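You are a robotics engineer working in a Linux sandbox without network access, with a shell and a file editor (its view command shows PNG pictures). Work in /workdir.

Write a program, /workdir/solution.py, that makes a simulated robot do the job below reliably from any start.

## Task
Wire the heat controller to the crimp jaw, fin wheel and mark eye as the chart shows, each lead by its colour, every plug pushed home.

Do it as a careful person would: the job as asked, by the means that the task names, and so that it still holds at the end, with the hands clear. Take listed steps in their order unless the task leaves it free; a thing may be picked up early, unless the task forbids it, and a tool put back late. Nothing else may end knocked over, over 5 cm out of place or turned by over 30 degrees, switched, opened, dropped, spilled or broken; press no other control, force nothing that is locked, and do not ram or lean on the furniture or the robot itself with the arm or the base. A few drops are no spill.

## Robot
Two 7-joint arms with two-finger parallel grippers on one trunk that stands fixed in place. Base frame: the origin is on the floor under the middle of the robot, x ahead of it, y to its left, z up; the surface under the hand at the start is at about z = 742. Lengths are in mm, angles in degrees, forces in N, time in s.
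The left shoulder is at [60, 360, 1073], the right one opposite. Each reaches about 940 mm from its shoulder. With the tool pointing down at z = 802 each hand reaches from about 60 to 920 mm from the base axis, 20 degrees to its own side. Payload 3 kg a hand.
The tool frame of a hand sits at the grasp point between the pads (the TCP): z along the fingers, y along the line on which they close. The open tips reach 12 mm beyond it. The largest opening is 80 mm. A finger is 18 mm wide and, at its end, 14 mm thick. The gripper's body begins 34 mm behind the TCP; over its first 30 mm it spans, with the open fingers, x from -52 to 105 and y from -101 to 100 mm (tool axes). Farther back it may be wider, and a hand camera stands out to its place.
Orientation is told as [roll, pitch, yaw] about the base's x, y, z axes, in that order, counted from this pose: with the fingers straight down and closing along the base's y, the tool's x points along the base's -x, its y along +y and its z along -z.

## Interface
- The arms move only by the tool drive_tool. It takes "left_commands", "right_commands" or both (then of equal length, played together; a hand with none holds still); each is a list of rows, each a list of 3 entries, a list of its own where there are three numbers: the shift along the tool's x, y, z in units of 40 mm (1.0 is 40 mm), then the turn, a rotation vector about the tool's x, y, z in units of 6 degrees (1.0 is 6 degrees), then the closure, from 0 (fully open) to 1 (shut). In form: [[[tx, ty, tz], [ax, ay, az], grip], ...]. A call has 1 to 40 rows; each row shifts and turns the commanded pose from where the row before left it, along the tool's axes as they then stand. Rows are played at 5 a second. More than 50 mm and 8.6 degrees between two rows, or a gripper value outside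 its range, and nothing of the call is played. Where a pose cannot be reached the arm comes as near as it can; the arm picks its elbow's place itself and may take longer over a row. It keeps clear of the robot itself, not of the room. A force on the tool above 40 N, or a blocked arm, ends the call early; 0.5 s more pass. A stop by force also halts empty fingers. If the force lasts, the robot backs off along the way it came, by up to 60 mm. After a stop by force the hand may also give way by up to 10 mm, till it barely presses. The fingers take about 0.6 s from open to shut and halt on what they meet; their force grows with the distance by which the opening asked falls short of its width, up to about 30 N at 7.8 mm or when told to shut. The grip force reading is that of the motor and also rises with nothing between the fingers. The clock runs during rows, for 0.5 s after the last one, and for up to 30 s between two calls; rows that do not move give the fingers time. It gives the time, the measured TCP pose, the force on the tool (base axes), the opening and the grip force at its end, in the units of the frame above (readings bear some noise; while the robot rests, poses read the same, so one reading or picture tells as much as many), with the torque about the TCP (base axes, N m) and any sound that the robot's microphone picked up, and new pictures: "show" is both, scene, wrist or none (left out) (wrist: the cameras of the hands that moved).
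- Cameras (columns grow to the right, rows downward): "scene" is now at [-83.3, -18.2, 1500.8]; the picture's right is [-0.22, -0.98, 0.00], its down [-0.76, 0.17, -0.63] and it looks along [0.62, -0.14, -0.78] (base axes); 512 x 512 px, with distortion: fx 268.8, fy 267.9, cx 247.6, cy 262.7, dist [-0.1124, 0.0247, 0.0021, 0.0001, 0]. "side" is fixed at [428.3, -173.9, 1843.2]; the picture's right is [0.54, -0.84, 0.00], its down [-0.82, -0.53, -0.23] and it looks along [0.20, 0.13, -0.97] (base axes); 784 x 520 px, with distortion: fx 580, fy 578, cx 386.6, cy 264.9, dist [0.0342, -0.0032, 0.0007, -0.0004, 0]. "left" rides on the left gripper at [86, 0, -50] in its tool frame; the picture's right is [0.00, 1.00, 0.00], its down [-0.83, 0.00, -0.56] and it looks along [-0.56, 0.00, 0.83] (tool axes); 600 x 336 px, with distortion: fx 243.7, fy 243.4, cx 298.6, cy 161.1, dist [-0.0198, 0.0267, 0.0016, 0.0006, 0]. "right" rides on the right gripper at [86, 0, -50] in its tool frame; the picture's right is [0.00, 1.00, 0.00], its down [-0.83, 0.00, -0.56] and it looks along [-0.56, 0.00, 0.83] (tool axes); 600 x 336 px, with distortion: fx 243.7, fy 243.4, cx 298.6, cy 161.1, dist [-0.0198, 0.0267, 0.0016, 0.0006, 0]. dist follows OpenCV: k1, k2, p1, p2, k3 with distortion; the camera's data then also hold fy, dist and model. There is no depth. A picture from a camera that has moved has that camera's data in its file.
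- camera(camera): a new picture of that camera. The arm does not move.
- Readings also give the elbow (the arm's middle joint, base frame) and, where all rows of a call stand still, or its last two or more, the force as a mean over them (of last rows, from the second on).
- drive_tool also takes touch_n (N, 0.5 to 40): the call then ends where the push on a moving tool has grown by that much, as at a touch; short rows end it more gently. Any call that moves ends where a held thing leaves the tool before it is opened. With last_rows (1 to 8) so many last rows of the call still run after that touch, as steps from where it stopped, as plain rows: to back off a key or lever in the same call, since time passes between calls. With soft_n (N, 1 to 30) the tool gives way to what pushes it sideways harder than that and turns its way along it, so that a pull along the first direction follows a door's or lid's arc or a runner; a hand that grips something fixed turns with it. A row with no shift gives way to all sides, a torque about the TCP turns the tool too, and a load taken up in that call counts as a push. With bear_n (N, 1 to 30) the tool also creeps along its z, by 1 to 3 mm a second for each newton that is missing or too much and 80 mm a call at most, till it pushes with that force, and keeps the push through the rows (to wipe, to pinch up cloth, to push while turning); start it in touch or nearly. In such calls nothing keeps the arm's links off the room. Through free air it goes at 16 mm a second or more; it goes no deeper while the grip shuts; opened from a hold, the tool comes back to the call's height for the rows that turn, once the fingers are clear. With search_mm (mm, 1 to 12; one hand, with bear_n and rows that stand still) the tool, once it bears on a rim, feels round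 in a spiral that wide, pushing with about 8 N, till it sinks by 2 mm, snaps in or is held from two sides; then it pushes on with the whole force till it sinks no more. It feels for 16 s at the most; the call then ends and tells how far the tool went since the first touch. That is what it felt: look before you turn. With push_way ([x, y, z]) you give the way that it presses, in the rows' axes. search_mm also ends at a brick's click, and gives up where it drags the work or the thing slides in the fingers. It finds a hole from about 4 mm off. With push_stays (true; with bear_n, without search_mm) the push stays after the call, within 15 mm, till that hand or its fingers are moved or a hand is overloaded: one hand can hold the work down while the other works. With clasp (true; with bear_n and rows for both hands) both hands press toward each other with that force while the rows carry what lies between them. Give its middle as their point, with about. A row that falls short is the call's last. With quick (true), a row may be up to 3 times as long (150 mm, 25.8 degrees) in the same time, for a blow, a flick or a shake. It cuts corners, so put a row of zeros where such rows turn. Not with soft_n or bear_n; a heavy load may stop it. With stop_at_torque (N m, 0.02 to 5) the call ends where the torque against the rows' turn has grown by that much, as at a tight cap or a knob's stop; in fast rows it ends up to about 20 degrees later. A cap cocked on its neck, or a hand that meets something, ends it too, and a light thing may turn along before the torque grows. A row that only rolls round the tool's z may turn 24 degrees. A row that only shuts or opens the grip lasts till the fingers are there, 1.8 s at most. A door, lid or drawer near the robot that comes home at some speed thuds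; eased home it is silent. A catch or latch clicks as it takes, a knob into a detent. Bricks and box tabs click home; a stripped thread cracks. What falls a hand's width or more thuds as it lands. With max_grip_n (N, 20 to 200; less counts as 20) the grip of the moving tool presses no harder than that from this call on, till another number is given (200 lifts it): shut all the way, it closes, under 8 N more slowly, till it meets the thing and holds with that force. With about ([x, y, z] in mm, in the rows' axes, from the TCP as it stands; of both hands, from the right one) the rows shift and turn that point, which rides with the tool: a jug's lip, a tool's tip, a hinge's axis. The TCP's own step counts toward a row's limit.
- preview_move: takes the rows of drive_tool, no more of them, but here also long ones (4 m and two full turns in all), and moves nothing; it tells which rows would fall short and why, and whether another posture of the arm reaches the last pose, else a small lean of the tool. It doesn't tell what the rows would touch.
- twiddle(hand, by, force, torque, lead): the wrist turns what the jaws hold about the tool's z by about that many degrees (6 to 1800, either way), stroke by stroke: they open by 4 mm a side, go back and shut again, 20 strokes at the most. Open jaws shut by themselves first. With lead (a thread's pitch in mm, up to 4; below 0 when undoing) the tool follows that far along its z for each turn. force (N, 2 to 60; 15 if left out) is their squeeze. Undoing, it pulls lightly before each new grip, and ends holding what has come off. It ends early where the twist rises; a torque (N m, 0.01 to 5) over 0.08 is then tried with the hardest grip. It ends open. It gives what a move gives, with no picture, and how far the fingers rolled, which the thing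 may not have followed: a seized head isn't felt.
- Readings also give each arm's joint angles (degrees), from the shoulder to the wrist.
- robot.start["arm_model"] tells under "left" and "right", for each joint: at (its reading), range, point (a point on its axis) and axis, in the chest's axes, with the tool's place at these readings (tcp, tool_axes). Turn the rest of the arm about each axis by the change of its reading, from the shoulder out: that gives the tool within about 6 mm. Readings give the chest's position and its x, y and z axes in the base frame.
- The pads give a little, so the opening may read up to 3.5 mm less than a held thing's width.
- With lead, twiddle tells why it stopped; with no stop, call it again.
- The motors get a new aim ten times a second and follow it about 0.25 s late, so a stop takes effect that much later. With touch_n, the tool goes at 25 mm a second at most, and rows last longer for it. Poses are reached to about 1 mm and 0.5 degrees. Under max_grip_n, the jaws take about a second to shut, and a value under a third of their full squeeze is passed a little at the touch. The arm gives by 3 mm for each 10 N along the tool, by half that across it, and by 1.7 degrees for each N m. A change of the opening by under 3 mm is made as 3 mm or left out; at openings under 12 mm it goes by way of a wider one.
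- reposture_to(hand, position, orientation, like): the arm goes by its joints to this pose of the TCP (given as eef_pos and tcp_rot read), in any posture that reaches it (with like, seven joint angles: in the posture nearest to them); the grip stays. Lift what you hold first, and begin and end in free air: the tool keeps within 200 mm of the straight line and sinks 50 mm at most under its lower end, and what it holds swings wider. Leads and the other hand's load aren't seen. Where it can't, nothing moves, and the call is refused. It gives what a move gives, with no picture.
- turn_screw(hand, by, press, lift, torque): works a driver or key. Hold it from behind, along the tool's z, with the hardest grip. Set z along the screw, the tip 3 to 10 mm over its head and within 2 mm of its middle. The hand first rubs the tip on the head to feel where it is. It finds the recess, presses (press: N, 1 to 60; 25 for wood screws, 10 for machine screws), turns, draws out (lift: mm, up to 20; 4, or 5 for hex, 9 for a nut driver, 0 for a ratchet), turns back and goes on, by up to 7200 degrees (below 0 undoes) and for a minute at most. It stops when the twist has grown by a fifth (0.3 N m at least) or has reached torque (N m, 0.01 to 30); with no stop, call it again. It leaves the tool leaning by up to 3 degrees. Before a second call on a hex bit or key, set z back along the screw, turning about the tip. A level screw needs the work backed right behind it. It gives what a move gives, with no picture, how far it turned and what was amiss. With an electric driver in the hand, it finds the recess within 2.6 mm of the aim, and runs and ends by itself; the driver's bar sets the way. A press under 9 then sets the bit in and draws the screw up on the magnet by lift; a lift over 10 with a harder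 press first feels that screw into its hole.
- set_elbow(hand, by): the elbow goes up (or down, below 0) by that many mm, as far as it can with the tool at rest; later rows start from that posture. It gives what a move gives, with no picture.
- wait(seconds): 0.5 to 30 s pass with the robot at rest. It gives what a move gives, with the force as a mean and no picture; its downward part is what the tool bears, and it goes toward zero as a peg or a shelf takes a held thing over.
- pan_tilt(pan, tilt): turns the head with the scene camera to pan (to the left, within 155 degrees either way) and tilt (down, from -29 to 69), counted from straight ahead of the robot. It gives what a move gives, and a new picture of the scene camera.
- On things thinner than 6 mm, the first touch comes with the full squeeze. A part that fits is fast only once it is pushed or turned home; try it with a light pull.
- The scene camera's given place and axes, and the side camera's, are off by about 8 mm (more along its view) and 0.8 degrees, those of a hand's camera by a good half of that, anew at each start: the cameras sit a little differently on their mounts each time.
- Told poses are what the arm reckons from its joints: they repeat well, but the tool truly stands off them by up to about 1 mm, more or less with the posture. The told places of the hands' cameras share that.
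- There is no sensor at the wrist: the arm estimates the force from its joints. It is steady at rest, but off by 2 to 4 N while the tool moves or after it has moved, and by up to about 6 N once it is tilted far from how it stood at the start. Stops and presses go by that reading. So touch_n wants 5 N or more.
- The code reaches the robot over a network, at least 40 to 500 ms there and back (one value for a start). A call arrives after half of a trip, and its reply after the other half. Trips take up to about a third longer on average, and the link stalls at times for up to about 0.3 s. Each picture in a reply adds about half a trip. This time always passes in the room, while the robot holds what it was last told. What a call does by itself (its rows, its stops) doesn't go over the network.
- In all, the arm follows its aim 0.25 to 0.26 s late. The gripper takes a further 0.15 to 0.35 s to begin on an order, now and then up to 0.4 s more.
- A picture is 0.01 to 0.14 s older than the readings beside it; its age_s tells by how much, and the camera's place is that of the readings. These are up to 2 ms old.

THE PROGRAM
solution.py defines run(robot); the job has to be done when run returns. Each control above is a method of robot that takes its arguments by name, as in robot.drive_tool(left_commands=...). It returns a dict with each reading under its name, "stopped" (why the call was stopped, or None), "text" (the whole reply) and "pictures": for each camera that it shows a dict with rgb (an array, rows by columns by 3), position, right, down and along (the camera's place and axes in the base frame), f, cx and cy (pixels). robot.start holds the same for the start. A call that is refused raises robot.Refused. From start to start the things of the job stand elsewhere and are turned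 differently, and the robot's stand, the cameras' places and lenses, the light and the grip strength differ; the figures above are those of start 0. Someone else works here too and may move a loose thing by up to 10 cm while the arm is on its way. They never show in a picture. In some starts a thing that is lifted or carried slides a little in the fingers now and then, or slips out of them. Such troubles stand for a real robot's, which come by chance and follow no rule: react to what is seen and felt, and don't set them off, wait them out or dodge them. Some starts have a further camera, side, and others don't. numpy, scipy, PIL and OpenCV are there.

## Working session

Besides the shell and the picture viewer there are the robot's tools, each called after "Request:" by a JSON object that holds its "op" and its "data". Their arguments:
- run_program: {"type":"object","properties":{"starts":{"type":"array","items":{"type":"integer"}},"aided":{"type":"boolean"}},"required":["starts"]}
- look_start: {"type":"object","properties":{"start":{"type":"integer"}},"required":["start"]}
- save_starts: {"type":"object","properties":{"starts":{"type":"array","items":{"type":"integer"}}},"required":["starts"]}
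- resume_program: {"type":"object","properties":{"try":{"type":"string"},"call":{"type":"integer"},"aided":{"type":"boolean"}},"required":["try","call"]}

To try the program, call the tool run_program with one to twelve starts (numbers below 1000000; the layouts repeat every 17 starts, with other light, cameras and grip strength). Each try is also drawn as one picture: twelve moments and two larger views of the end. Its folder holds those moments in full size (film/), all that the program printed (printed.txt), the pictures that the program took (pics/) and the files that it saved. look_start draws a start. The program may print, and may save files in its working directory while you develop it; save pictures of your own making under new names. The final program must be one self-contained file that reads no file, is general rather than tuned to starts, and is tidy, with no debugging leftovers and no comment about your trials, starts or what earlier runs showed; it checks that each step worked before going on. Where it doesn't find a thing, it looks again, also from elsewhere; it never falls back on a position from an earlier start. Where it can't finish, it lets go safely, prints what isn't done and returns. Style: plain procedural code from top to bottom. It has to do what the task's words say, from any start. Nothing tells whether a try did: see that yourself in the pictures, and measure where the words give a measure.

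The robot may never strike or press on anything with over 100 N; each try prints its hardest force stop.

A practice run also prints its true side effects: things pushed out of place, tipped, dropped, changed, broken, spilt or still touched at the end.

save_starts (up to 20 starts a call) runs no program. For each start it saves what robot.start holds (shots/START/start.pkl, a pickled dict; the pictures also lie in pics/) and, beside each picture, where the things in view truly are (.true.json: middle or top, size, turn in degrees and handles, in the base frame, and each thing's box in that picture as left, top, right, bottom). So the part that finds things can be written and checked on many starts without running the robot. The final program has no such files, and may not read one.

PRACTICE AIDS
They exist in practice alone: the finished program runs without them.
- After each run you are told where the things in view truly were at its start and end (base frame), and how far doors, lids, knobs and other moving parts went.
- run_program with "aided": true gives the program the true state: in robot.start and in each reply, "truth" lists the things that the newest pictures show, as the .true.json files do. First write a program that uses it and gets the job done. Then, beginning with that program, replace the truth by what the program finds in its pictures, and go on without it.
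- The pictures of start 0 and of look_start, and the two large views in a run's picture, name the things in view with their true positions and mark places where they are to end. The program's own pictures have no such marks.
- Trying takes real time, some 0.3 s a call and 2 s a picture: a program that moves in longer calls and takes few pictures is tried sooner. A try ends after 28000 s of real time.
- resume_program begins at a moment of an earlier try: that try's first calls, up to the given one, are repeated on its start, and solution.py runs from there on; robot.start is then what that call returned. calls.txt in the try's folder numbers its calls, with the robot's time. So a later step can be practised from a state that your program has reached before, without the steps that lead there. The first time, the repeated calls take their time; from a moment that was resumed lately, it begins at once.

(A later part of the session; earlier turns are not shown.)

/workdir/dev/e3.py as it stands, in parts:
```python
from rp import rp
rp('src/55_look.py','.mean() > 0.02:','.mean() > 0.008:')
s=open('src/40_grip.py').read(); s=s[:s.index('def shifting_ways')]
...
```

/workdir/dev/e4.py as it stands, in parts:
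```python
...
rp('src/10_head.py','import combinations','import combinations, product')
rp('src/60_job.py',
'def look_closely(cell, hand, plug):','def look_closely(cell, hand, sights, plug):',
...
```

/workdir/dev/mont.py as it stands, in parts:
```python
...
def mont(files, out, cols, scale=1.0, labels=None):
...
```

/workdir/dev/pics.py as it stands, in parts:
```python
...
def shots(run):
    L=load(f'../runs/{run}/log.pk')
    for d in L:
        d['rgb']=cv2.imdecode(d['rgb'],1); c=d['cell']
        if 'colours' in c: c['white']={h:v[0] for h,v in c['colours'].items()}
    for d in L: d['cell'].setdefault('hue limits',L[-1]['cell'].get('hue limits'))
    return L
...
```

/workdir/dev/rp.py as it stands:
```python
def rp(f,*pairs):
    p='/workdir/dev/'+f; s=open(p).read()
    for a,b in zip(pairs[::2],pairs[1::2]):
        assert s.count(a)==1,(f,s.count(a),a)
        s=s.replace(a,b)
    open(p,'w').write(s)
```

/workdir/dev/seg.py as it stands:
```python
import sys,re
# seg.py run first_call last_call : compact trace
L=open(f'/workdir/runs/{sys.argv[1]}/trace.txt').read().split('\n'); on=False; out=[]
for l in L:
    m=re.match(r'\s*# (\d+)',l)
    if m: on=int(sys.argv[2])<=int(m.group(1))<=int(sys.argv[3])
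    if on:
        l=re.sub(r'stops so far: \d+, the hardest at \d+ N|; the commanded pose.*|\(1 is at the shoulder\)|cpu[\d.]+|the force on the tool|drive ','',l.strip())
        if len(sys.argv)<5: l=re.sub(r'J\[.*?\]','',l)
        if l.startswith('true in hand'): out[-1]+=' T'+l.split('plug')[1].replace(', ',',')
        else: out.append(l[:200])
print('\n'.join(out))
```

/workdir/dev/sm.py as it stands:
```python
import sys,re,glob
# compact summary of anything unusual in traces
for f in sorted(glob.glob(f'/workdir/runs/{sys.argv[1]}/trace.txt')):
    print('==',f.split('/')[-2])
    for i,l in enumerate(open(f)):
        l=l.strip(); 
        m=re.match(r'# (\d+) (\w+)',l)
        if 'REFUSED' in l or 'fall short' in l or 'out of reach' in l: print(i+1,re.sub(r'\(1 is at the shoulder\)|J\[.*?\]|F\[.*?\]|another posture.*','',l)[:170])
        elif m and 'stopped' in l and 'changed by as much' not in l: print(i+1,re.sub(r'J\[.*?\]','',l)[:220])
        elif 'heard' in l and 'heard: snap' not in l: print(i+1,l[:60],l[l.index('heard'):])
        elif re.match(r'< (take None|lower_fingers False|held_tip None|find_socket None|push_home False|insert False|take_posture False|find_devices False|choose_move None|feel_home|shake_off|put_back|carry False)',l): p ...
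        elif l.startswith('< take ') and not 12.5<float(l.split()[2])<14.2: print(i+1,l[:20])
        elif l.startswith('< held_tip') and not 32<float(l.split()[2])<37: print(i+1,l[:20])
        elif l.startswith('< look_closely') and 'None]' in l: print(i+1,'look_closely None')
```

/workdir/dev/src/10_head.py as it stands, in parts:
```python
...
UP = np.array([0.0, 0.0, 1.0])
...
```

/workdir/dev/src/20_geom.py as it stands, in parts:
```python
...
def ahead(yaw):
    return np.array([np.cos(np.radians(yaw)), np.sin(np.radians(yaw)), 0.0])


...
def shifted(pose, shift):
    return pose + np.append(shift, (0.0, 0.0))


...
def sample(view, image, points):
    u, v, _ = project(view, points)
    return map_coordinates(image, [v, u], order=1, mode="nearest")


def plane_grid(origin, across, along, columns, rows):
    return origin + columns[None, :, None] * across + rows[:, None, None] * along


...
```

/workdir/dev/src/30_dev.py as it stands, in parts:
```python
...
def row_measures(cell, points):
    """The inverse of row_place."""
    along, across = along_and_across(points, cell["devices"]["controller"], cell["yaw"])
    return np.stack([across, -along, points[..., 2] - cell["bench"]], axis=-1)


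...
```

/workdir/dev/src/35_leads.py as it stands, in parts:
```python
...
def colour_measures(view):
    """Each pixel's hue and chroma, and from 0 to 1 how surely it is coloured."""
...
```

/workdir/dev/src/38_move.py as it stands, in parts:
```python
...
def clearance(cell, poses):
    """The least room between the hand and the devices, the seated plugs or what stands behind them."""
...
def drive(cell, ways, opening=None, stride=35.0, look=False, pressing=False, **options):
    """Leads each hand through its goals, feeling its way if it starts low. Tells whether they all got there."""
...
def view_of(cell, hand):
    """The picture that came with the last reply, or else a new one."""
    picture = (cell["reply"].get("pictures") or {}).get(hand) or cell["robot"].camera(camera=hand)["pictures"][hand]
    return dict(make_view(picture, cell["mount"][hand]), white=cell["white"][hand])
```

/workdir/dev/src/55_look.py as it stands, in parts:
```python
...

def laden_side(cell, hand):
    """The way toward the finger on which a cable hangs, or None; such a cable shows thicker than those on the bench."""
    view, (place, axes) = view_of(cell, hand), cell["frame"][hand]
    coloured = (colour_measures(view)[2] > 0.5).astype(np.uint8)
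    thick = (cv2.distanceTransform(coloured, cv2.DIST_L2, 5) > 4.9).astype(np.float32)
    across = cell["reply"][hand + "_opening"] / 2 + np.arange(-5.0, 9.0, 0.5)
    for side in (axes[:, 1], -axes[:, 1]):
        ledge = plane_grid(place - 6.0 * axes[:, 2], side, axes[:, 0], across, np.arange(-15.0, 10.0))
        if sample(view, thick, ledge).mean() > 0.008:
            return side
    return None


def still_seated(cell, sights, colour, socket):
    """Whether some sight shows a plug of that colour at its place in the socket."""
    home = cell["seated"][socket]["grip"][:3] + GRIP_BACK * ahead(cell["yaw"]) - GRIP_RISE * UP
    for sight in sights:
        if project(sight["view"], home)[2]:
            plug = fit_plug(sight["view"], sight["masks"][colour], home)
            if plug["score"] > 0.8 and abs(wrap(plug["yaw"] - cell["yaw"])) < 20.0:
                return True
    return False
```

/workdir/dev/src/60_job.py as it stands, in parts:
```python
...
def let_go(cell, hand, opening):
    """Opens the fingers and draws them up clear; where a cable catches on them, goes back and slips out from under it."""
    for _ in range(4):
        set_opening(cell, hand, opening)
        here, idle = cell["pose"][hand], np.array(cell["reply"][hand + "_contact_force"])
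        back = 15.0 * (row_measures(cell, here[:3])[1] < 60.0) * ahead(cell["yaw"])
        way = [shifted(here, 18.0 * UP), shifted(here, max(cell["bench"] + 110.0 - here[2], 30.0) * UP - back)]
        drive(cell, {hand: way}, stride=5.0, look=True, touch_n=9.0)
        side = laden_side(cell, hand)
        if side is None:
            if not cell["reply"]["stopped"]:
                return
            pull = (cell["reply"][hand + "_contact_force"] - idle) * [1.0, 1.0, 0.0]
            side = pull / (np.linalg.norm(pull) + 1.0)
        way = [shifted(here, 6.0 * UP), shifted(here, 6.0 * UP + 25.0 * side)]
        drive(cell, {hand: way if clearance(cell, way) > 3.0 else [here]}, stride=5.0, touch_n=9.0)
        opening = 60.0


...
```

```bash
cd /workdir/dev; for r in ../runs/015_*; do echo $r $(grep -c "< laden_side \[" $r/trace.txt) $(grep -B2 "< laden_side \[" $r/trace.txt | grep -o "# [0-9]*" | tr -d '#' | tr '\n' ' '); done; python seg.py 015_start49 570 618 | cut -c1-130 | grep -v "^> laden"
```

```text
../runs/015_start34 2 23 92
../runs/015_start37 10 400 403 406 409 423 426 429 432 472 498
../runs/015_start39 4 207 419 470 497
../runs/015_start41 5 253 407 502 561 587
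../runs/015_start43 7 120 651 654 657 660 785 855
../runs/015_start47 0
../runs/015_start48 4 21 24 444 486
../runs/015_start49 8 31 34 37 40 435 515 570 596
# 570 1395.7 r [715.3,-94.9,844.7,-7.7,44.8] F[1.0,-1.3,2.0] o25.5 
< laden_side [0.1, 1.0, -0.0] 
# 571 1398.9 r [730.4,-97.2,789.0,-7.8,45.2] F[1.1,-2.0,2.8] o25.5 
# 572 1404.6 r [729.9,-97.7,788.9,-8.0,45.1] F[-0.1,-3.5,2.3] o51.4 
# 573 1405.5 r [729.9,-97.7,788.9,-8.0,45.1] F[-0.1,-3.6,2.4] o51.4 
# 574 1406.7 r [730.0,-97.8,789.3,-8.0,44.6] F[0.7,-2.6,0.8] o51.4  stopped in row 3 (right hand):  changed by as much as was aske
< laden_side None 
# 575 1407.6 r [729.9,-97.7,788.9,-8.0,45.3] F[0.5,-5.3,2.6] o51.4 
# 576 1408.5 r [729.9,-97.7,788.9,-8.0,45.3] F[0.3,-5.5,2.8] o51.4 
# 577 1409.4 r [729.9,-97.7,788.9,-8.0,45.4] F[0.2,-5.5,2.8] o51.4 
# 578 1410.6 r [730.0,-97.7,789.5,-8.0,45.2] F[-0.6,-4.6,-0.4] o51.8  stopped in row 3 (right hand):  changed by as much as was as
< laden_side None 
# 579 1411.7 r [729.9,-97.7,789.4,-7.9,45.4] F[0.6,-4.1,2.9] o51.8 
# 580 1412.6 r [729.9,-97.7,789.4,-8.0,45.5] F[1.2,-3.8,3.3] o51.8 
# 581 1413.5 r [729.9,-97.7,789.4,-8.0,45.5] F[1.0,-3.9,3.3] o51.8 
# 582 1414.8 r [730.1,-97.3,789.7,-8.0,45.0] F[0.5,-3.2,0.1] o52.5  stopped in row 3 (right hand):  changed by as much as was aske
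< laden_side None 
# 583 1415.8 r [730.0,-97.3,789.7,-8.0,45.1] F[1.0,-2.4,3.7] o52.5 
< press_again None 
> press_again  [controller,3]
# 584 1431.0 r [732.5,-52.7,813.8,-7.5,45.2] F[2.2,-0.1,3.2] o26.2 
# 585 1433.1 r [733.1,-52.5,787.5,-7.4,45.2] F[2.8,-1.9,2.5] o26.2 
# 586 1434.2 r [732.8,-52.9,787.6,-7.5,45.2] F[1.6,-3.8,2.4] o13.6  T [8.3,0.0,-8.6] yaw -1 tilt 90
# 587 1435.1 r [732.8,-52.9,787.6,-7.6,45.2] F[1.5,-4.1,2.4] o13.6  T [8.3,0.0,-8.6] yaw 0 tilt 90
> push_home  right [733.4, -52.9, 787.9, -7.8, 45.0] -2.50
# 588 1436.2 r [733.0,-52.9,787.6,-7.6,45.0] F[-4.7,-4.4,2.2] o13.6  T [8.1,0.0,-8.6] yaw 0 tilt 90
# 589 1437.3 r [733.4,-53.3,787.6,-7.6,44.8] F[-10.2,-5.2,3.1] o13.6  T [8.6,-0.4,-8.6] yaw 0 tilt 90
# 590 1438.4 r [733.5,-53.1,787.6,-7.8,44.6] F[-17.3,-7.7,4.1] o13.6  T [8.5,-0.3,-8.6] yaw 0 tilt 90
# 591 1439.5 r [733.6,-53.0,787.6,-7.5,44.5] F[-22.0,-8.4,4.9] o13.6  T [8.5,-0.1,-8.6] yaw -1 tilt 90
# 592 1440.4 r [733.6,-53.0,787.6,-7.5,44.4] F[-27.9,-11.0,5.6] o13.6  T [8.5,-0.1,-8.6] yaw -1 tilt 90
# 593 1441.3 r [733.7,-53.0,787.6,-7.3,44.3] F[-29.9,-9.9,5.6] o13.6  T [8.4,-0.1,-8.6] yaw -1 tilt 90
# 594 1442.5 r [733.5,-53.0,787.3,-7.5,44.9] F[-1.0,-3.7,2.8] o13.6  T [8.6,-0.1,-8.3] yaw 0 tilt 91
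< push_home False 
# 595 1443.7 r [734.6,-52.5,788.3,-7.5,45.4] F[1.9,-2.1,1.7] o25.5 
# 596 1447.4 r [719.1,-50.7,844.1,-7.5,45.4] F[1.9,-3.0,0.2] o25.5 
< laden_side [-0.1, -1.0, -0.0] 
# 597 1450.6 r [733.8,-52.9,787.7,-7.4,45.4] F[1.0,-1.5,4.4] o25.5 
# 598 1456.2 r [734.4,-53.2,788.2,-7.5,45.3] F[1.0,-1.3,4.6] o51.8 
# 599 1457.1 r [734.4,-53.2,788.2,-7.5,45.3] F[0.9,-1.3,4.5] o51.8 
# 600 1458.4 r [734.5,-53.2,788.5,-7.5,45.0] F[2.5,-1.0,3.0] o51.8  stopped in row 3 (right hand):  changed by as much as was aske
< laden_side None 
# 601 1459.4 r [734.5,-53.2,788.4,-7.5,45.0] F[2.2,-1.6,3.2] o51.8 
# 602 1460.3 r [734.5,-53.2,788.4,-7.5,45.1] F[1.9,-2.0,3.0] o51.8 
# 603 1461.2 r [734.5,-53.2,788.4,-7.5,45.1] F[2.0,-2.0,2.9] o51.8 
# 604 1462.4 r [734.5,-53.2,788.7,-7.4,44.7] F[2.0,-1.3,2.9] o51.8  stopped in row 3 (right hand):  changed by as much as was aske
< laden_side None 
# 605 1463.3 r [734.4,-53.1,788.5,-7.5,45.3] F[2.0,-1.9,2.4] o51.8 
# 606 1464.2 r [734.4,-53.1,788.5,-7.4,45.3] F[1.7,-2.0,2.3] o51.8 
# 607 1465.1 r [734.4,-53.1,788.5,-7.4,45.3] F[1.7,-2.0,2.3] o51.8 
# 608 1466.3 r [734.4,-52.9,789.1,-7.5,45.3] F[0.0,-2.6,1.5] o51.8  stopped in row 3 (right hand):  changed by as much as was aske
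< laden_side None 
# 609 1467.3 r [734.3,-52.8,789.1,-7.5,45.5] F[-2.2,-4.1,4.6] o51.8 
< press_again None 
# 610 1468.8 r [734.5,-52.6,789.6,-7.7,45.1] F[-0.7,-1.9,-1.4] o52.5  stopped in row 3 (right hand):  changed by as much as was as
# 611 1470.1 r [734.4,-52.5,789.1,-7.8,45.4] F[-2.2,-2.4,0.5] o52.5  stopped in row 3 (right hand):  changed by as much as was ask
# 612 1471.5 r [734.1,-53.1,790.0,-7.7,45.2] F[6.4,2.4,-2.5] o53.2  stopped in row 2 (right hand):  changed by as much as was aske
# 613 1472.7 r [733.1,-52.7,791.3,-7.4,45.3] F[2.3,-0.3,0.7] o53.5  stopped in row 1 (right hand):  changed by as much as was aske
> take_posture  right [642.3, -104.1, 949.4, -7.8, 22.0]
< take_posture False 
# 614 1474.4 l [559.4,520.3,984.0,34.9,19.8] F[-0.2,-0.6,-0.5] o25.5 
# 615 1475.8 r [733.0,-53.5,791.8,-7.5,45.4] F[2.6,-0.8,-0.5] o54.6  stopped in row 3 (right hand):  changed by as much as was ask
# 616 1477.0 r [732.6,-53.6,791.5,-7.2,45.8] F[1.5,-1.1,0.9] o54.6  stopped in row 2 (right hand):  changed by as much as was aske
# 617 1478.4 r [732.3,-53.2,792.0,-7.1,45.9] F[7.5,2.2,-0.5] o54.9  stopped in row 3 (right hand):  changed by as much as was aske
# 618 1479.6 r [731.2,-53.3,792.7,-6.4,46.1] F[4.6,3.0,-0.2] o55.3  stopped in row 1 (right hand):  changed by as much as was aske
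> take_posture  right [560.0, -520.0, 984.4, -35.0, 20.0]
< take_posture False 
{devices:{controller:[764.4, -60.3, 777.9],crimp jaw:[795.7, 210.3, 778.6],fin wheel:[729.0, -292.4, 778.8],mark eye:[706.7, -420.
```

```bash
cd /workdir/dev && cat > ls3.py <<'E'
from pl import *
ims=[]
for a in sys.argv[1:]:
    r,ns=a.split(':'); L=shots(r)
    for n in ns.split(','):
        d=[d for d in L if d['n']==int(n)][0]; im=u8(d['rgb'],.7)[140:,150:450].copy(); cv2.putText(im,r[-2:]+':'+n,(2,14),0,.5,(0,255,255),1); ims.append(im)
mont(ims,'m1.png',5)
E
python ls3.py 015_start34:23,92 015_start37:400,403,472 015_start39:207,419 015_start41:253,407 015_start43:120,651 015_start48:21,24 015_start49:31,34,37,40,435,570,596
```

```text
(no output)
```

View /workdir/dev/m1.png

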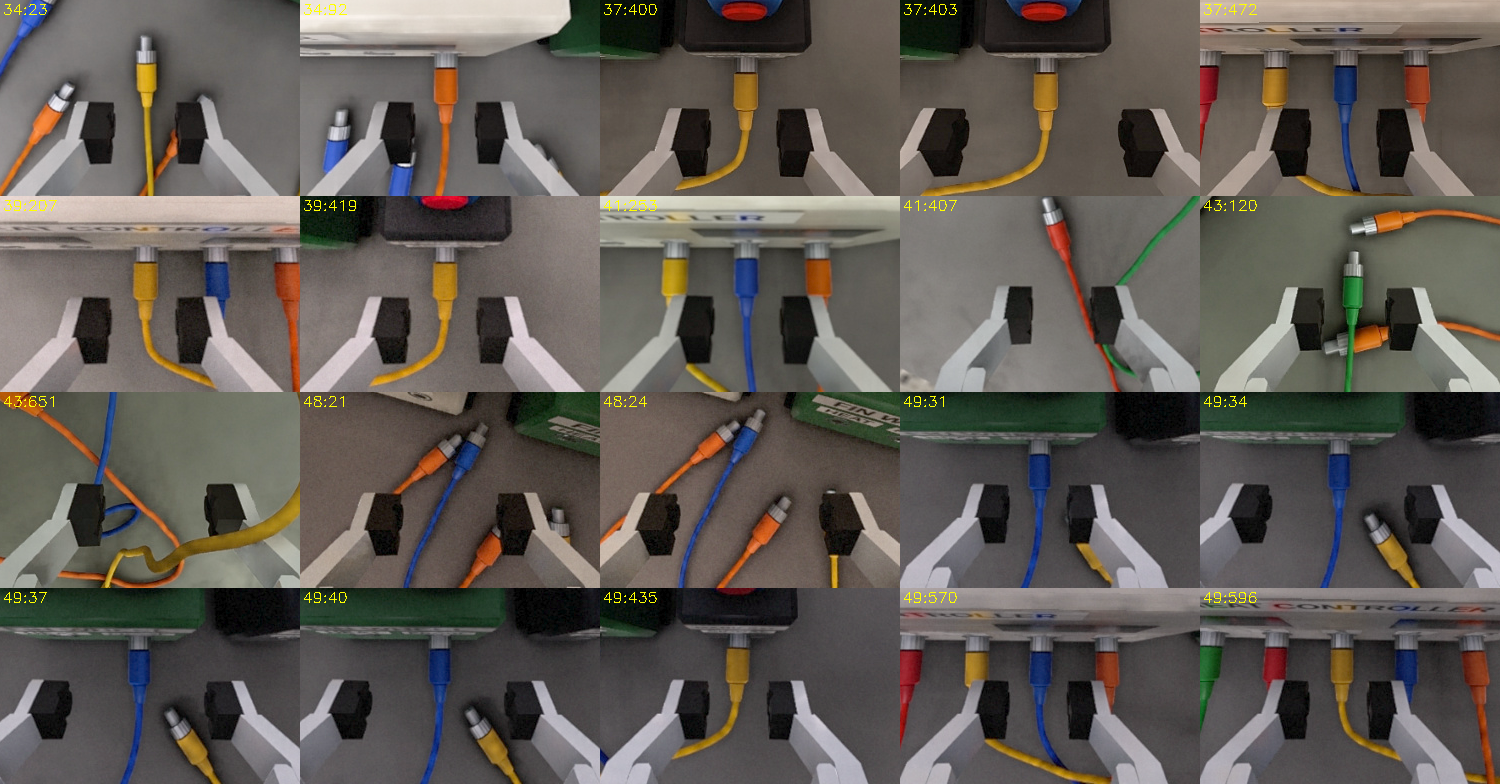

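```bash
cd /workdir/dev && cat > e8.py <<'E'
from rp import rp
s=open('src/55_look.py').read(); a,b=s.index('def laden_side'),s.index('def still_seated')
s=s[:a]+'''def colour_by_fingers(cell, hand):
    """How much colour shows about each finger's pad that is too thick for a cable on the bench."""
    view, (place, axes) = view_of(cell, hand), cell["frame"][hand]
    coloured = (colour_measures(view)[2] > 0.8).astype(np.uint8)
    thick = (cv2.distanceTransform(coloured, cv2.DIST_L2, 5) > 4.9).astype(np.float32)
    across = cell["reply"][hand + "_opening"] / 2 + np.arange(-5.0, 9.0, 0.5)
    ledges = [plane_grid(place - 6.0 * axes[:, 2], side * axes[:, 1], axes[:, 0], across, np.arange(-15.0, 10.0))
              for side in (1.0, -1.0)]
    return sample(view, thick, np.array(ledges)).mean(axis=(1, 2))


def laden_side(cell, hand):
    """The way toward the finger on which a cable hangs, or None. Such a cable goes along when the hand moves."""
    shares = colour_by_fingers(cell, hand)
    if shares.max() > 0.008 and not cell["reply"]["stopped"]:
        aside = shifted(cell["pose"][hand], 25.0 * UP - 30.0 * ahead(cell["yaw"] + 40.0))
        drive(cell, {hand: [aside]}, stride=5.0, look=True, touch_n=9.0)
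        shares = np.minimum(shares, colour_by_fingers(cell, hand))
    return cell["frame"][hand][1][:, 1] * np.sign(shares[0] - shares[1]) if shares.max() > 0.008 else None


'''+s[b:]
open('src/55_look.py','w').write(s)
rp('src/60_job.py',
'''        drive(cell, {hand: way if clearance(cell, way) > 3.0 else [here]}, stride=5.0, touch_n=9.0)
        opening = 60.0
''','''        drive(cell, {hand: way if clearance(cell, way) > 3.0 else way[:1]}, stride=5.0, touch_n=9.0)
        opening = opening if at_sockets else 60.0
''',
'''        back = 15.0 * (row_measures(cell, here[:3])[1] < 60.0) * ahead(cell["yaw"])
        way = [shifted(here, 18.0 * UP), shifted(here, max(cell["bench"] + 110.0 - here[2], 30.0) * UP - back)]
        drive(cell, {hand: way}, stride=5.0, look=True, touch_n=9.0)
''','''        at_sockets = row_measures(cell, here[:3])[1] < 60.0
        clear = shifted(here, max(cell["bench"] + 110.0 - here[2], 30.0) * UP - 15.0 * at_sockets * ahead(cell["yaw"]))
        drive(cell, {hand: [shifted(here, 18.0 * UP), clear]}, stride=5.0, look=True, touch_n=9.0)
''',
'''        way = [shifted(here, 6.0 * UP), shifted(here, 6.0 * UP + 25.0 * side)]
''','''        way = [clear, shifted(here, 4.0 * UP), shifted(here, 4.0 * UP + 25.0 * side)]
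''','way[:1]','way[:2]')
E
python e8.py; sed -i "s/|push_home False//" sm.py; python sm.py '015_*' | grep -v "< take 3\.[0-9]0" | cut -c1-170; python top.py 015_start43 0 1 2 3 4 5 6 9 10 12 14 16 17 23 27 33 36 38 39 40 41
```

```text
== 015_start34
== 015_start37
623 # 279 preview right hand would fall short: row 3, 4, 5, 6, 7 (row 3: the arm is stretched; short by 6.0 mm and 5.0 degrees; 
== 015_start39
506 # 224 preview right hand would fall short: row 3, 4, 5, 6, 7 (row 3: the arm is stretched; short by 18.0 mm and 13.0 degrees; 
520 < lower_fingers False cpu0.0
521 < take None cpu0.1
768 < take 2.40 cpu0.0
== 015_start41
106 < take 14.40 cpu0.1
445 # 199 drive 503.2 r [726.4,-446.0,791.9,-8.0,45.1] F[-2.0,-0.1,-0.7] o13.9  the right tool went since the first touch: [4.0, 0.4, -1.6] heard: snap stopped in row 3 (
447 < feel_home True cpu0.0
600 < take_posture False cpu0.0
608 < take_posture False cpu0.0
618 < take_posture False cpu0.0
627 < take_posture False cpu0.0
985 # 452 drive 1029.2 r [716.7,-550.4,793.7,-5.5,41.4] F[-3.2,0.5,0.6] o13.7  the right tool went since the first touch: [13.8, -0.2, -1.1] heard: snap stopped in row 3 
987 < feel_home True cpu0.0
== 015_start43
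240 # 107 drive 314.6 r [704.9,-88.9,794.0,-6.3,44.8] F[-2.6,-0.8,-2.6] o13.9  the right tool went since the first touch: [0.2, -0.8, -0.3] stopped in row 3 (right hand):
260 < feel_home False cpu0.0
263 < insert False cpu0.3
280 < put_back None cpu0.1
304 < take 14.20 cpu0.1
337 # 147 drive 424.4 r [709.3,-88.5,789.8,-8.1,45.9] F[1.6,0.6,-3.9] o14.2  the right tool went since the first touch: [4.1, -0.7, -3.2] stopped in row 3 (right hand): i
355 < feel_home False cpu0.0
358 < insert False cpu0.3
370 < put_back None cpu0.0
511 < take 0.00 cpu0.0
655 < take 0.00 cpu0.0
775 < take 6.20 cpu0.1
802 < take 0.00 cpu0.0
946 look_closely None
1004 < take 0.00 cpu0.0
1020 # 461 preview right hand would fall short: row 11, 12, 13, 14 (row 11: joint 7 at its end ; short by 52.0 mm and 22.0 degrees; 
1021 # 462 preview right hand would fall short: row 5, 6, 7, 8, 9, 10, 11, 12, 13, 14 (row 5: joint 7 at its end ; short by 10.0 mm and 6.0 degrees; 
1022 # 463 preview right hand would fall short: row 6, 7, 8, 9, 10, 11, 12, 13, 14, 15 (row 6: joint 7 at its end ; short by 31.0 mm and 17.0 degrees; 
1023 # 464 preview right hand would fall short: row 11, 12, 13, 14 (row 11: joint 7 at its end ; short by 29.0 mm and 12.0 degrees; 
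1024 # 465 preview right hand would fall short: row 11, 12, 13, 14, 15 (row 11: joint 7 at its end ; short by 37.0 mm and 0.0 degrees; 
1025 # 466 preview right hand would fall short: row 11, 12, 13, 14, 15 (row 11: joint 7 at its end ; short by 50.0 mm and 0.0 degrees; 
1106 < take 0.00 cpu0.0
1191 < take 0.00 cpu0.0
1217 < take 0.00 cpu0.0
1247 < carry False cpu0.0
1256 < put_back None cpu0.0
1283 < carry False cpu0.0
1292 < put_back None cpu0.0
1304 # 603 preview right hand would fall short: row 5, 6, 7, 8, 9, 10, 11, 12, 13 (row 5: joint 7 at its end ; short by 21.0 mm and 10.0 degrees; 
1305 # 604 preview right hand would fall short: row 5, 10, 11, 12 (row 5: joint 5, 6 at its end ; short by 7.0 mm and 4.0 degrees; 
1306 # 605 preview right hand would fall short: row 5, 6, 7, 8, 9, 10, 11, 12, 13 (row 5: joint 2, 7 at its end ; short by 38.0 mm and 19.0 degrees; 
1307 # 606 preview right hand would fall short: row 5, 6, 8, 9, 10, 11, 12, 13 (row 5: joint 7 at its end ; short by 4.0 mm and 2.0 degrees; 
1308 # 607 preview right hand would fall short: row 6, 9, 10, 11, 12 (row 6: joint 7 at its end ; short by 33.0 mm and 1.0 degrees; 
1309 # 608 preview right hand would fall short: row 5, 6, 7, 8, 9, 10, 11, 12, 13 (row 5: joint 5, 6 at its end ; short by 32.0 mm and 16.0 degrees; 
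1310 # 609 preview right hand would fall short: row 5, 6, 8, 9, 10, 11, 12, 13 (row 5: joint 5, 6 at its end ; short by 13.0 mm and 7.0 degrees; 
1311 # 610 preview right hand would fall short: row 5, 6, 9, 10, 11, 12, 13 (row 5: joint 5, 6 at its end ; short by 11.0 mm and 6.0 degrees; 
1312 # 611 preview right hand would fall short: row 6, 7, 8, 9, 10, 11, 12, 13, 14 (row 6: joint 7 at its end ; short by 23.0 mm and 13.0 degrees; 
1313 # 612 preview right hand would fall short: row 5, 6, 7, 8, 9, 10, 11, 12, 13 (row 5: joint 5, 6 at its end ; short by 34.0 mm and 17.0 degrees; 
1314 # 613 preview right hand would fall short: row 5, 6, 7, 8, 9, 10, 11, 12, 13 (row 5: joint 5, 6 at its end ; short by 31.0 mm and 16.0 degrees; 
1315 # 614 preview right hand would fall short: row 6, 7, 8, 9, 10, 11, 12, 13, 14 (row 6: joint 7 at its end ; short by 26.0 mm and 14.0 degrees; 
1316 # 615 preview right hand would fall short: row 5, 6, 7, 8, 9, 10, 11, 12, 13, 14 (row 5: joint 7 at its end ; short by 17.0 mm and 9.0 degrees; 
1317 # 616 preview right hand would fall short: row 5, 6, 7, 8, 9, 10, 11, 12, 13 (row 5: joint 5, 6 at its end ; short by 33.0 mm and 17.0 degrees; 
1338 < take 0.00 cpu0.0
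1354 # 637 preview right hand would fall short: row 12, 13, 14, 15 (row 12: joint 7 at its end ; short by 40.0 mm and 18.0 degrees; 
1355 # 638 preview right hand would fall short: row 11, 12, 13, 14 (row 11: joint 7 at its end ; short by 16.0 mm and 7.0 degrees; 
1356 # 639 preview right hand would fall short: row 6, 10, 11, 12, 13, 14, 15 (row 6: joint 7 at its end ; short by 5.0 mm and 3.0 degrees; 
1357 # 640 preview right hand would fall short: row 6, 7, 8, 9, 10, 11, 12, 13, 14, 15 (row 6: joint 7 at its end ; short by 31.0 mm and 18.0 degrees; 
1411 # 670 drive 1878.1 r [521.6,-251.0,777.0,82.6,20.2]  o21.0  right hand out of reach, approached as far as the arm can: row 1 (row 1: joint 7 at its end ; short by 4.
1421 # 674 drive 1884.5 r [519.5,-261.9,764.0,82.0,19.7]  o13.9  right hand out of reach, approached as far as the arm can: row 3 (row 3: joint 7 at its end ; short by 11
1425 < carry False cpu0.0
1435 < put_back None cpu0.0
1544 # 728 drive 2037.6 r [700.2,-177.4,793.2,-8.8,44.0] F[-3.7,-2.1,-1.5] o13.8  the right tool went since the first touch: [4.1, -0.1, -2.1] heard: snap stopped in row 
1546 < feel_home True cpu0.0
1573 < take 0.00 cpu0.0
1604 < carry False cpu0.0
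1613 < put_back None cpu0.0
1624 look_closely None
1646 < take 2.70 cpu0.0
1830 < take_posture False cpu0.0
1836 < take_posture False cpu0.0
1837 # 877 drive 2401.9 r [594.1,-288.8,958.8,-9.6,21.9]  o79.8  right hand out of reach, approached as far as the arm can: row 8 (row 8: the arm would meet the other arm
1839 # 878 reposture_to REFUSED it found no way there; nothing moved
1840 # 879 reposture_to REFUSED it found no way there; nothing moved
1841 < take_posture False cpu0.0
1911 # 911 drive 2452.6 r [684.6,-331.0,863.2,-7.1,43.4]  o25.6  right hand out of reach, approached as far as the arm can: row 4 (row 4: the arm would meet the other arm
1914 # 912 drive 2453.7 r [684.3,-331.0,863.7,-7.3,43.4]  o25.6  right hand out of reach, approached as far as the arm can: row 2 (row 2: the arm would meet the other arm
1917 # 913 drive 2454.9 r [684.3,-331.1,863.7,-7.3,43.4]  o25.6  right hand out of reach, approached as far as the arm can: row 2 (row 2: the arm would meet the other arm
1919 # 914 drive 2456.6 r [673.7,-328.9,874.4,-7.4,43.6]  o25.6  right hand out of reach, approached as far as the arm can: row 4 (row 4: the arm would meet the other arm
1920 # 915 drive 2457.6 r [673.8,-329.1,874.5,-7.4,43.7]  o25.6  right hand out of reach, approached as far as the arm can: row 1 (row 1: the arm would meet the other arm
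1923 # 918 drive 2466.9 l [688.7,-220.3,796.8,-12.4,46.8]  o55.0  left hand out of reach, approached as far as the arm can: row 2 (row 2: the arm would meet the other arm
1924 # 919 drive 2468.8 l [688.8,-221.1,796.4,-12.2,46.6]  o55.0  left hand out of reach, approached as far as the arm can: row 4 (row 4: the arm would meet the other arm
1925 # 920 drive 2470.1 l [688.3,-220.7,796.7,-12.4,46.9]  o55.0  left hand out of reach, approached as far as the arm can: row 3 (row 3: the arm would meet the other arm
1928 < take_posture False cpu0.0
== 015_start47
439 < held_tip 32.00 cpu
== 015_start48
37 # 19 drive 62.0 r [744.6,-33.5,845.6,24.7,45.3] F[-0.8,2.6,-0.5] o0.0  stopped in row 19 (right hand): the held thing left the tool; the commanded pose is now the meas
38 < carry False cpu0.0
54 < put_back None cpu0.1
== 015_start49
646 < carry False cpu0.0
658 < put_back None cpu0.0
689 < carry False cpu0.0
701 < put_back None cpu0.0
883 < carry False cpu0.0
892 < put_back None cpu0.0
1328 < take_posture False cpu0.0
1335 < take_posture False cpu0.0
43
```

View /workdir/dev/m1.png

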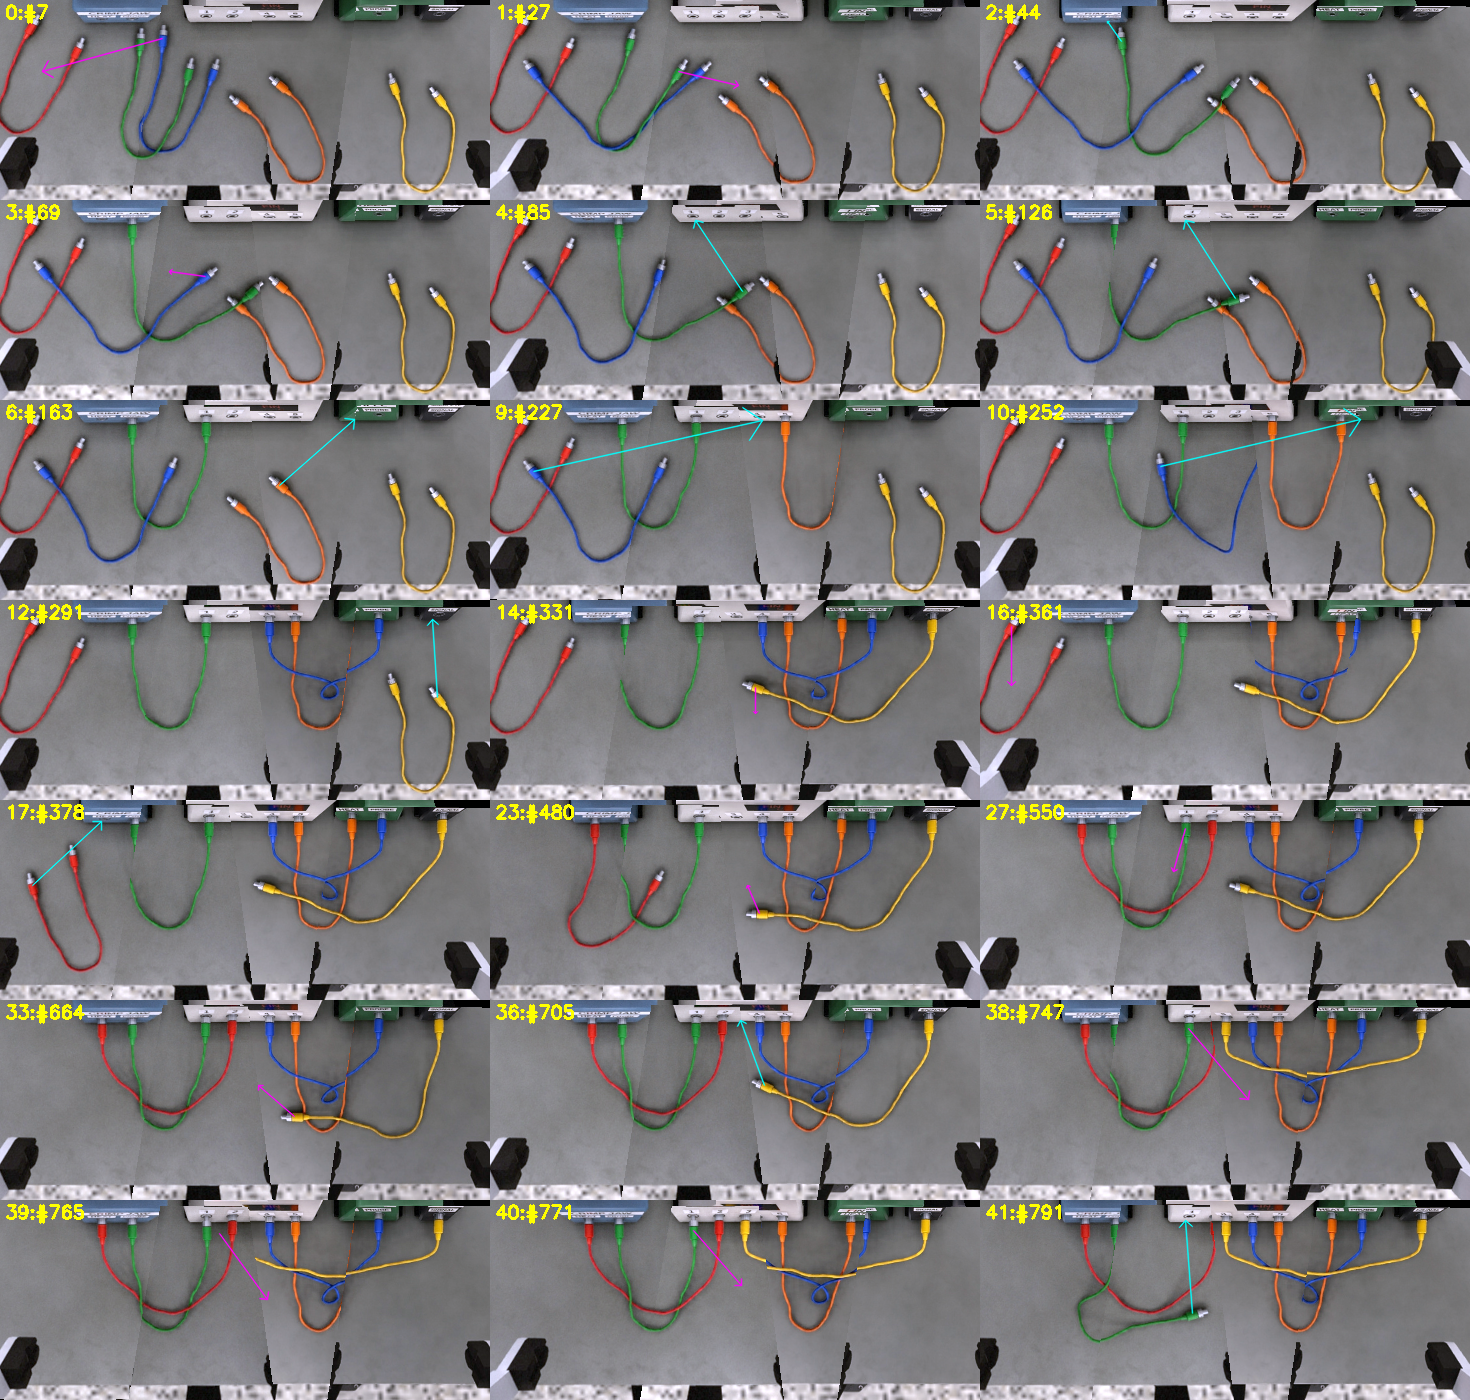

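```bash
cd /workdir/dev && f(){ python seg.py $* | grep -v "^> \(laden\|carry\|held\|find_s\|lay_d\|lower\)\|^< \(laden_side None\|lay_down\|lower_fingers True\)" | cut -c1-175; }; f 015_start43 94 122 | awk 'NR<22 || NR>30'; echo; f 015_start43 134 160; grep "# 107 \|# 147 " ../runs/015_start43/trace.txt | cut -c200-500
```

```text
# 94 281.6 r [581.6,-161.6,756.5,-60.5,45.2] F[-0.4,-0.5,1.2] o13.9  T [5.0,0.1,-5.5] yaw 1 tilt 81
< take 13.90 
# 95 292.7 r [661.1,-82.1,794.7,-7.2,45.1] F[-1.3,-0.4,-0.6] o13.9  T [4.8,-0.7,-5.7] yaw 0 tilt 81
< carry True 
> insert  right green [controller,1] 794.50
< held_tip 34.25 
< find_socket [731.9, -91.8, 785.5] 
# 96 295.2 r [693.2,-86.5,794.5,-7.2,45.1] F[-1.3,-0.4,-1.1] o13.9  T [4.7,-1.1,-5.5] yaw 0 tilt 81
> push_home  right [707.8, -89.0, 794.5, -7.2, 45.0] 8.00
# 97 296.7 r [699.3,-88.0,794.5,-7.2,45.1] F[-1.3,-0.5,-2.2] o13.9  T [4.7,-0.6,-5.5] yaw 0 tilt 81
# 98 297.9 r [702.3,-88.0,795.1,-7.2,45.1] F[-1.3,-0.5,-0.4] o13.9  T [4.7,-0.6,-5.1] yaw 0 tilt 81
# 99 299.1 r [702.7,-88.0,794.9,-7.2,44.9] F[-7.1,-0.8,-0.1] o13.9  T [5.3,-0.7,-4.9] yaw 0 tilt 81
# 100 300.2 r [703.5,-88.3,795.0,-7.2,44.9] F[-10.9,-1.2,0.3] o13.9  T [4.4,-0.9,-5.0] yaw 0 tilt 81
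# 101 301.4 r [705.0,-88.3,794.7,-7.4,44.8] F[-15.1,-3.2,-0.2] o13.9  T [4.9,-0.9,-5.7] yaw 0 tilt 81
# 102 302.5 r [705.0,-88.2,794.7,-7.5,44.8] F[-22.4,-4.8,-1.2] o13.9  T [4.9,-0.8,-5.7] yaw 0 tilt 81
# 103 303.6 r [705.0,-88.2,794.7,-7.4,44.6] F[-27.6,-6.2,-0.1] o13.9  T [4.9,-0.8,-5.7] yaw 0 tilt 81
# 104 304.6 r [705.1,-88.1,794.7,-7.4,44.6] F[-29.8,-6.6,0.2] o13.9  T [4.8,-0.7,-5.7] yaw 0 tilt 81
# 105 305.6 r [705.1,-88.1,794.6,-7.4,44.5] F[-32.1,-6.9,0.4] o14.1  T [4.8,-0.7,-5.6] yaw -1 tilt 81
# 106 306.9 r [705.1,-88.2,794.4,-7.2,44.9] F[-4.0,-0.5,-2.3] o14.1  T [4.8,-0.8,-5.4] yaw 0 tilt 82
< push_home False 
> feel_home  right [707.8, -89.0, 794.5, -7.2, 45.0]
# 115 323.4 r [705.8,-88.1,793.6,-7.4,44.3] F[-4.9,0.2,-2.9] o14.1  T [4.2,-0.6,-4.6] yaw -1 tilt 83
< push_home False 
< feel_home False 
# 116 326.0 r [661.6,-83.0,794.0,-7.3,44.5] F[-0.6,-0.5,-1.6] o13.9  T [4.4,-0.6,-5.0] yaw 0 tilt 83
< insert False 
> put_back  right [580.6, -161.7, 756.3, -60.4, 45.0] 26.00
# 117 333.2 r [580.8,-161.5,841.6,-60.3,45.2] F[-1.4,0.0,-1.1] o13.8  T [5.0,0.3,-5.6] yaw 1 tilt 84
# 118 338.3 r [581.3,-161.7,757.5,-60.3,45.0] F[-1.8,-0.2,0.7] o13.8  T [5.1,-0.2,-5.5] yaw 1 tilt 83
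# 119 339.5 r [581.4,-161.7,757.5,-60.3,45.0] F[-1.7,-0.1,0.3] o25.8 
# 120 344.6 r [581.4,-161.8,850.4,-60.3,45.0] F[-1.3,-1.1,-1.2] o25.8 
< laden_side [-0.9, -0.5, 0.0] 
# 121 350.3 r [559.0,-174.5,763.6,-60.3,45.0] F[-1.7,-0.8,-1.5] o25.8 
# 122 351.7 r [559.0,-174.3,763.6,-60.3,45.0] F[-1.8,-0.7,-1.6] o59.8 

# 134 392.9 r [565.1,-167.5,756.0,-82.5,45.2] F[-0.4,-0.5,0.1] o14.2  T [4.6,-0.3,-3.0] yaw -1 tilt 83
# 135 393.9 r [565.1,-167.6,756.0,-82.5,45.2] F[-0.6,-0.5,0.0] o14.2  T [4.5,-0.3,-3.0] yaw -1 tilt 83
< take 14.20 
# 136 405.6 r [661.3,-82.7,792.9,-7.4,45.0] F[-0.5,-0.1,-1.8] o14.2  T [4.6,-1.3,-2.9] yaw -1 tilt 83
< carry True 
> insert  right green [controller,1] 794.00
< held_tip 34.00 
< find_socket [732.4, -91.8, 785.0] 
# 137 408.1 r [694.3,-87.5,793.7,-7.4,45.0] F[-1.3,-1.5,-1.3] o14.2  T [4.6,-1.1,-2.7] yaw -1 tilt 83
> push_home  right [708.6, -88.5, 794.2, -7.2, 45.0] 8.00
# 138 409.6 r [700.7,-88.1,793.1,-7.4,44.9] F[-3.1,-0.2,-2.6] o14.2  T [4.3,-0.6,-3.1] yaw -1 tilt 83
# 139 410.9 r [700.9,-88.0,793.0,-7.4,44.7] F[-9.1,-0.6,-4.1] o14.2  T [5.1,-0.7,-3.0] yaw -1 tilt 83
# 140 412.0 r [703.1,-88.0,792.9,-7.4,44.7] F[-10.5,-1.5,-3.8] o14.4  T [4.9,-0.6,-2.9] yaw 0 tilt 81
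# 141 413.1 r [704.0,-88.1,793.2,-7.4,44.6] F[-14.6,-1.7,-4.6] o14.4  T [4.9,-0.7,-3.2] yaw -1 tilt 81
# 142 414.3 r [705.2,-88.0,793.2,-7.4,44.6] F[-19.7,-2.8,-3.8] o14.4  T [4.8,-0.6,-3.2] yaw -1 tilt 81
# 143 415.4 r [705.3,-88.0,793.2,-7.4,44.6] F[-26.2,-5.6,-3.1] o14.4  T [4.7,-0.6,-3.2] yaw -1 tilt 81
# 144 416.4 r [705.3,-87.8,793.2,-7.4,44.6] F[-29.1,-6.0,-3.1] o14.4  T [4.7,-0.4,-3.2] yaw -1 tilt 81
# 145 417.3 r [705.4,-87.8,793.2,-7.4,44.6] F[-31.3,-6.4,-2.8] o14.4  T [4.5,-1.4,-3.2] yaw -1 tilt 81
# 146 418.6 r [705.4,-87.7,793.1,-7.5,44.7] F[-7.3,-0.1,-4.8] o14.4  T [4.5,-1.3,-3.1] yaw -1 tilt 81
< push_home False 
> feel_home  right [708.6, -88.5, 794.2, -7.2, 45.0]
# 147 424.4 r [709.3,-88.5,789.8,-8.1,45.9] F[1.6,0.6,-3.9] o14.2  the right tool went since the first touch: [4.1, -0.7, -3.2] stopped in row 3 (right hand): it sank and bear
> push_home  right [708.6, -88.5, 794.2, -7.2, 45.0] -0.69
# 148 425.7 r [709.3,-88.9,790.1,-7.2,45.2] F[2.8,2.0,-10.6] o14.1  T [3.6,-1.4,-3.1] yaw 0 tilt 86
# 149 426.9 r [709.3,-88.9,790.1,-7.1,45.1] F[-6.9,-2.6,-11.9] o14.1  T [3.6,-1.4,-3.1] yaw 0 tilt 86
# 150 428.0 r [709.3,-88.9,790.1,-7.2,45.0] F[-11.7,-3.1,-11.4] o14.1  T [3.6,-1.4,-3.1] yaw 0 tilt 86
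# 151 429.2 r [709.3,-88.8,790.1,-7.2,44.9] F[-19.1,-4.2,-10.9] o14.1  T [3.6,-1.3,-3.1] yaw 0 tilt 86
# 152 430.4 r [709.4,-88.8,790.1,-7.2,44.8] F[-23.8,-4.8,-10.3] o14.1  T [3.5,-1.2,-3.1] yaw 0 tilt 86
# 153 431.4 r [709.5,-88.7,790.1,-7.3,44.6] F[-30.2,-7.5,-9.6] o14.1  T [3.4,-1.1,-3.1] yaw 0 tilt 86
# 154 432.7 r [709.5,-88.8,790.1,-7.2,44.6] F[-3.6,0.2,-13.4] o14.1  T [3.4,-1.2,-3.1] yaw 0 tilt 86
< push_home False 
< feel_home False 
# 155 434.1 r [709.3,-89.0,790.3,-7.4,45.3] F[-1.6,-0.4,-8.0] o13.9  stopped in row 3 (right hand):  changed by as much as was asked T [3.7,-0.5,-3.3] yaw 0 tilt 86
< insert False 
> put_back  right [564.7, -167.2, 756.3, -82.6, 45.0] 26.00
# 156 435.4 r [709.3,-89.0,790.2,-7.5,45.2] F[-3.5,-1.7,-2.6] o13.9  stopped in row 2 (right hand):  changed by as much as was asked T [3.7,-0.5,-3.2] yaw 0 tilt 87
# 157 436.7 r [709.2,-88.9,789.7,-7.5,45.2] F[-2.5,0.5,-4.4] o13.9  stopped in row 3 (right hand):  changed by as much as was asked T [3.6,-1.4,-2.7] yaw 1 tilt 88
# 158 438.0 r [709.3,-88.9,789.8,-7.5,45.2] F[-1.8,0.0,-0.8] o25.9 
# 159 442.0 r [694.2,-87.0,851.0,-7.6,45.2] F[-1.6,-1.1,-1.2] o25.9 
< put_back None 
< plug_in False 
# 160 448.3 r [624.7,-78.4,956.6,-7.5,45.2] F[-1.0,-0.6,-1.5] o25.9 
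): it sank and bears again, or is held from two sides; the commanded pose is now the measured one
 it sank and bears again, or is held from two sides; the commanded pose is now the measured one
```

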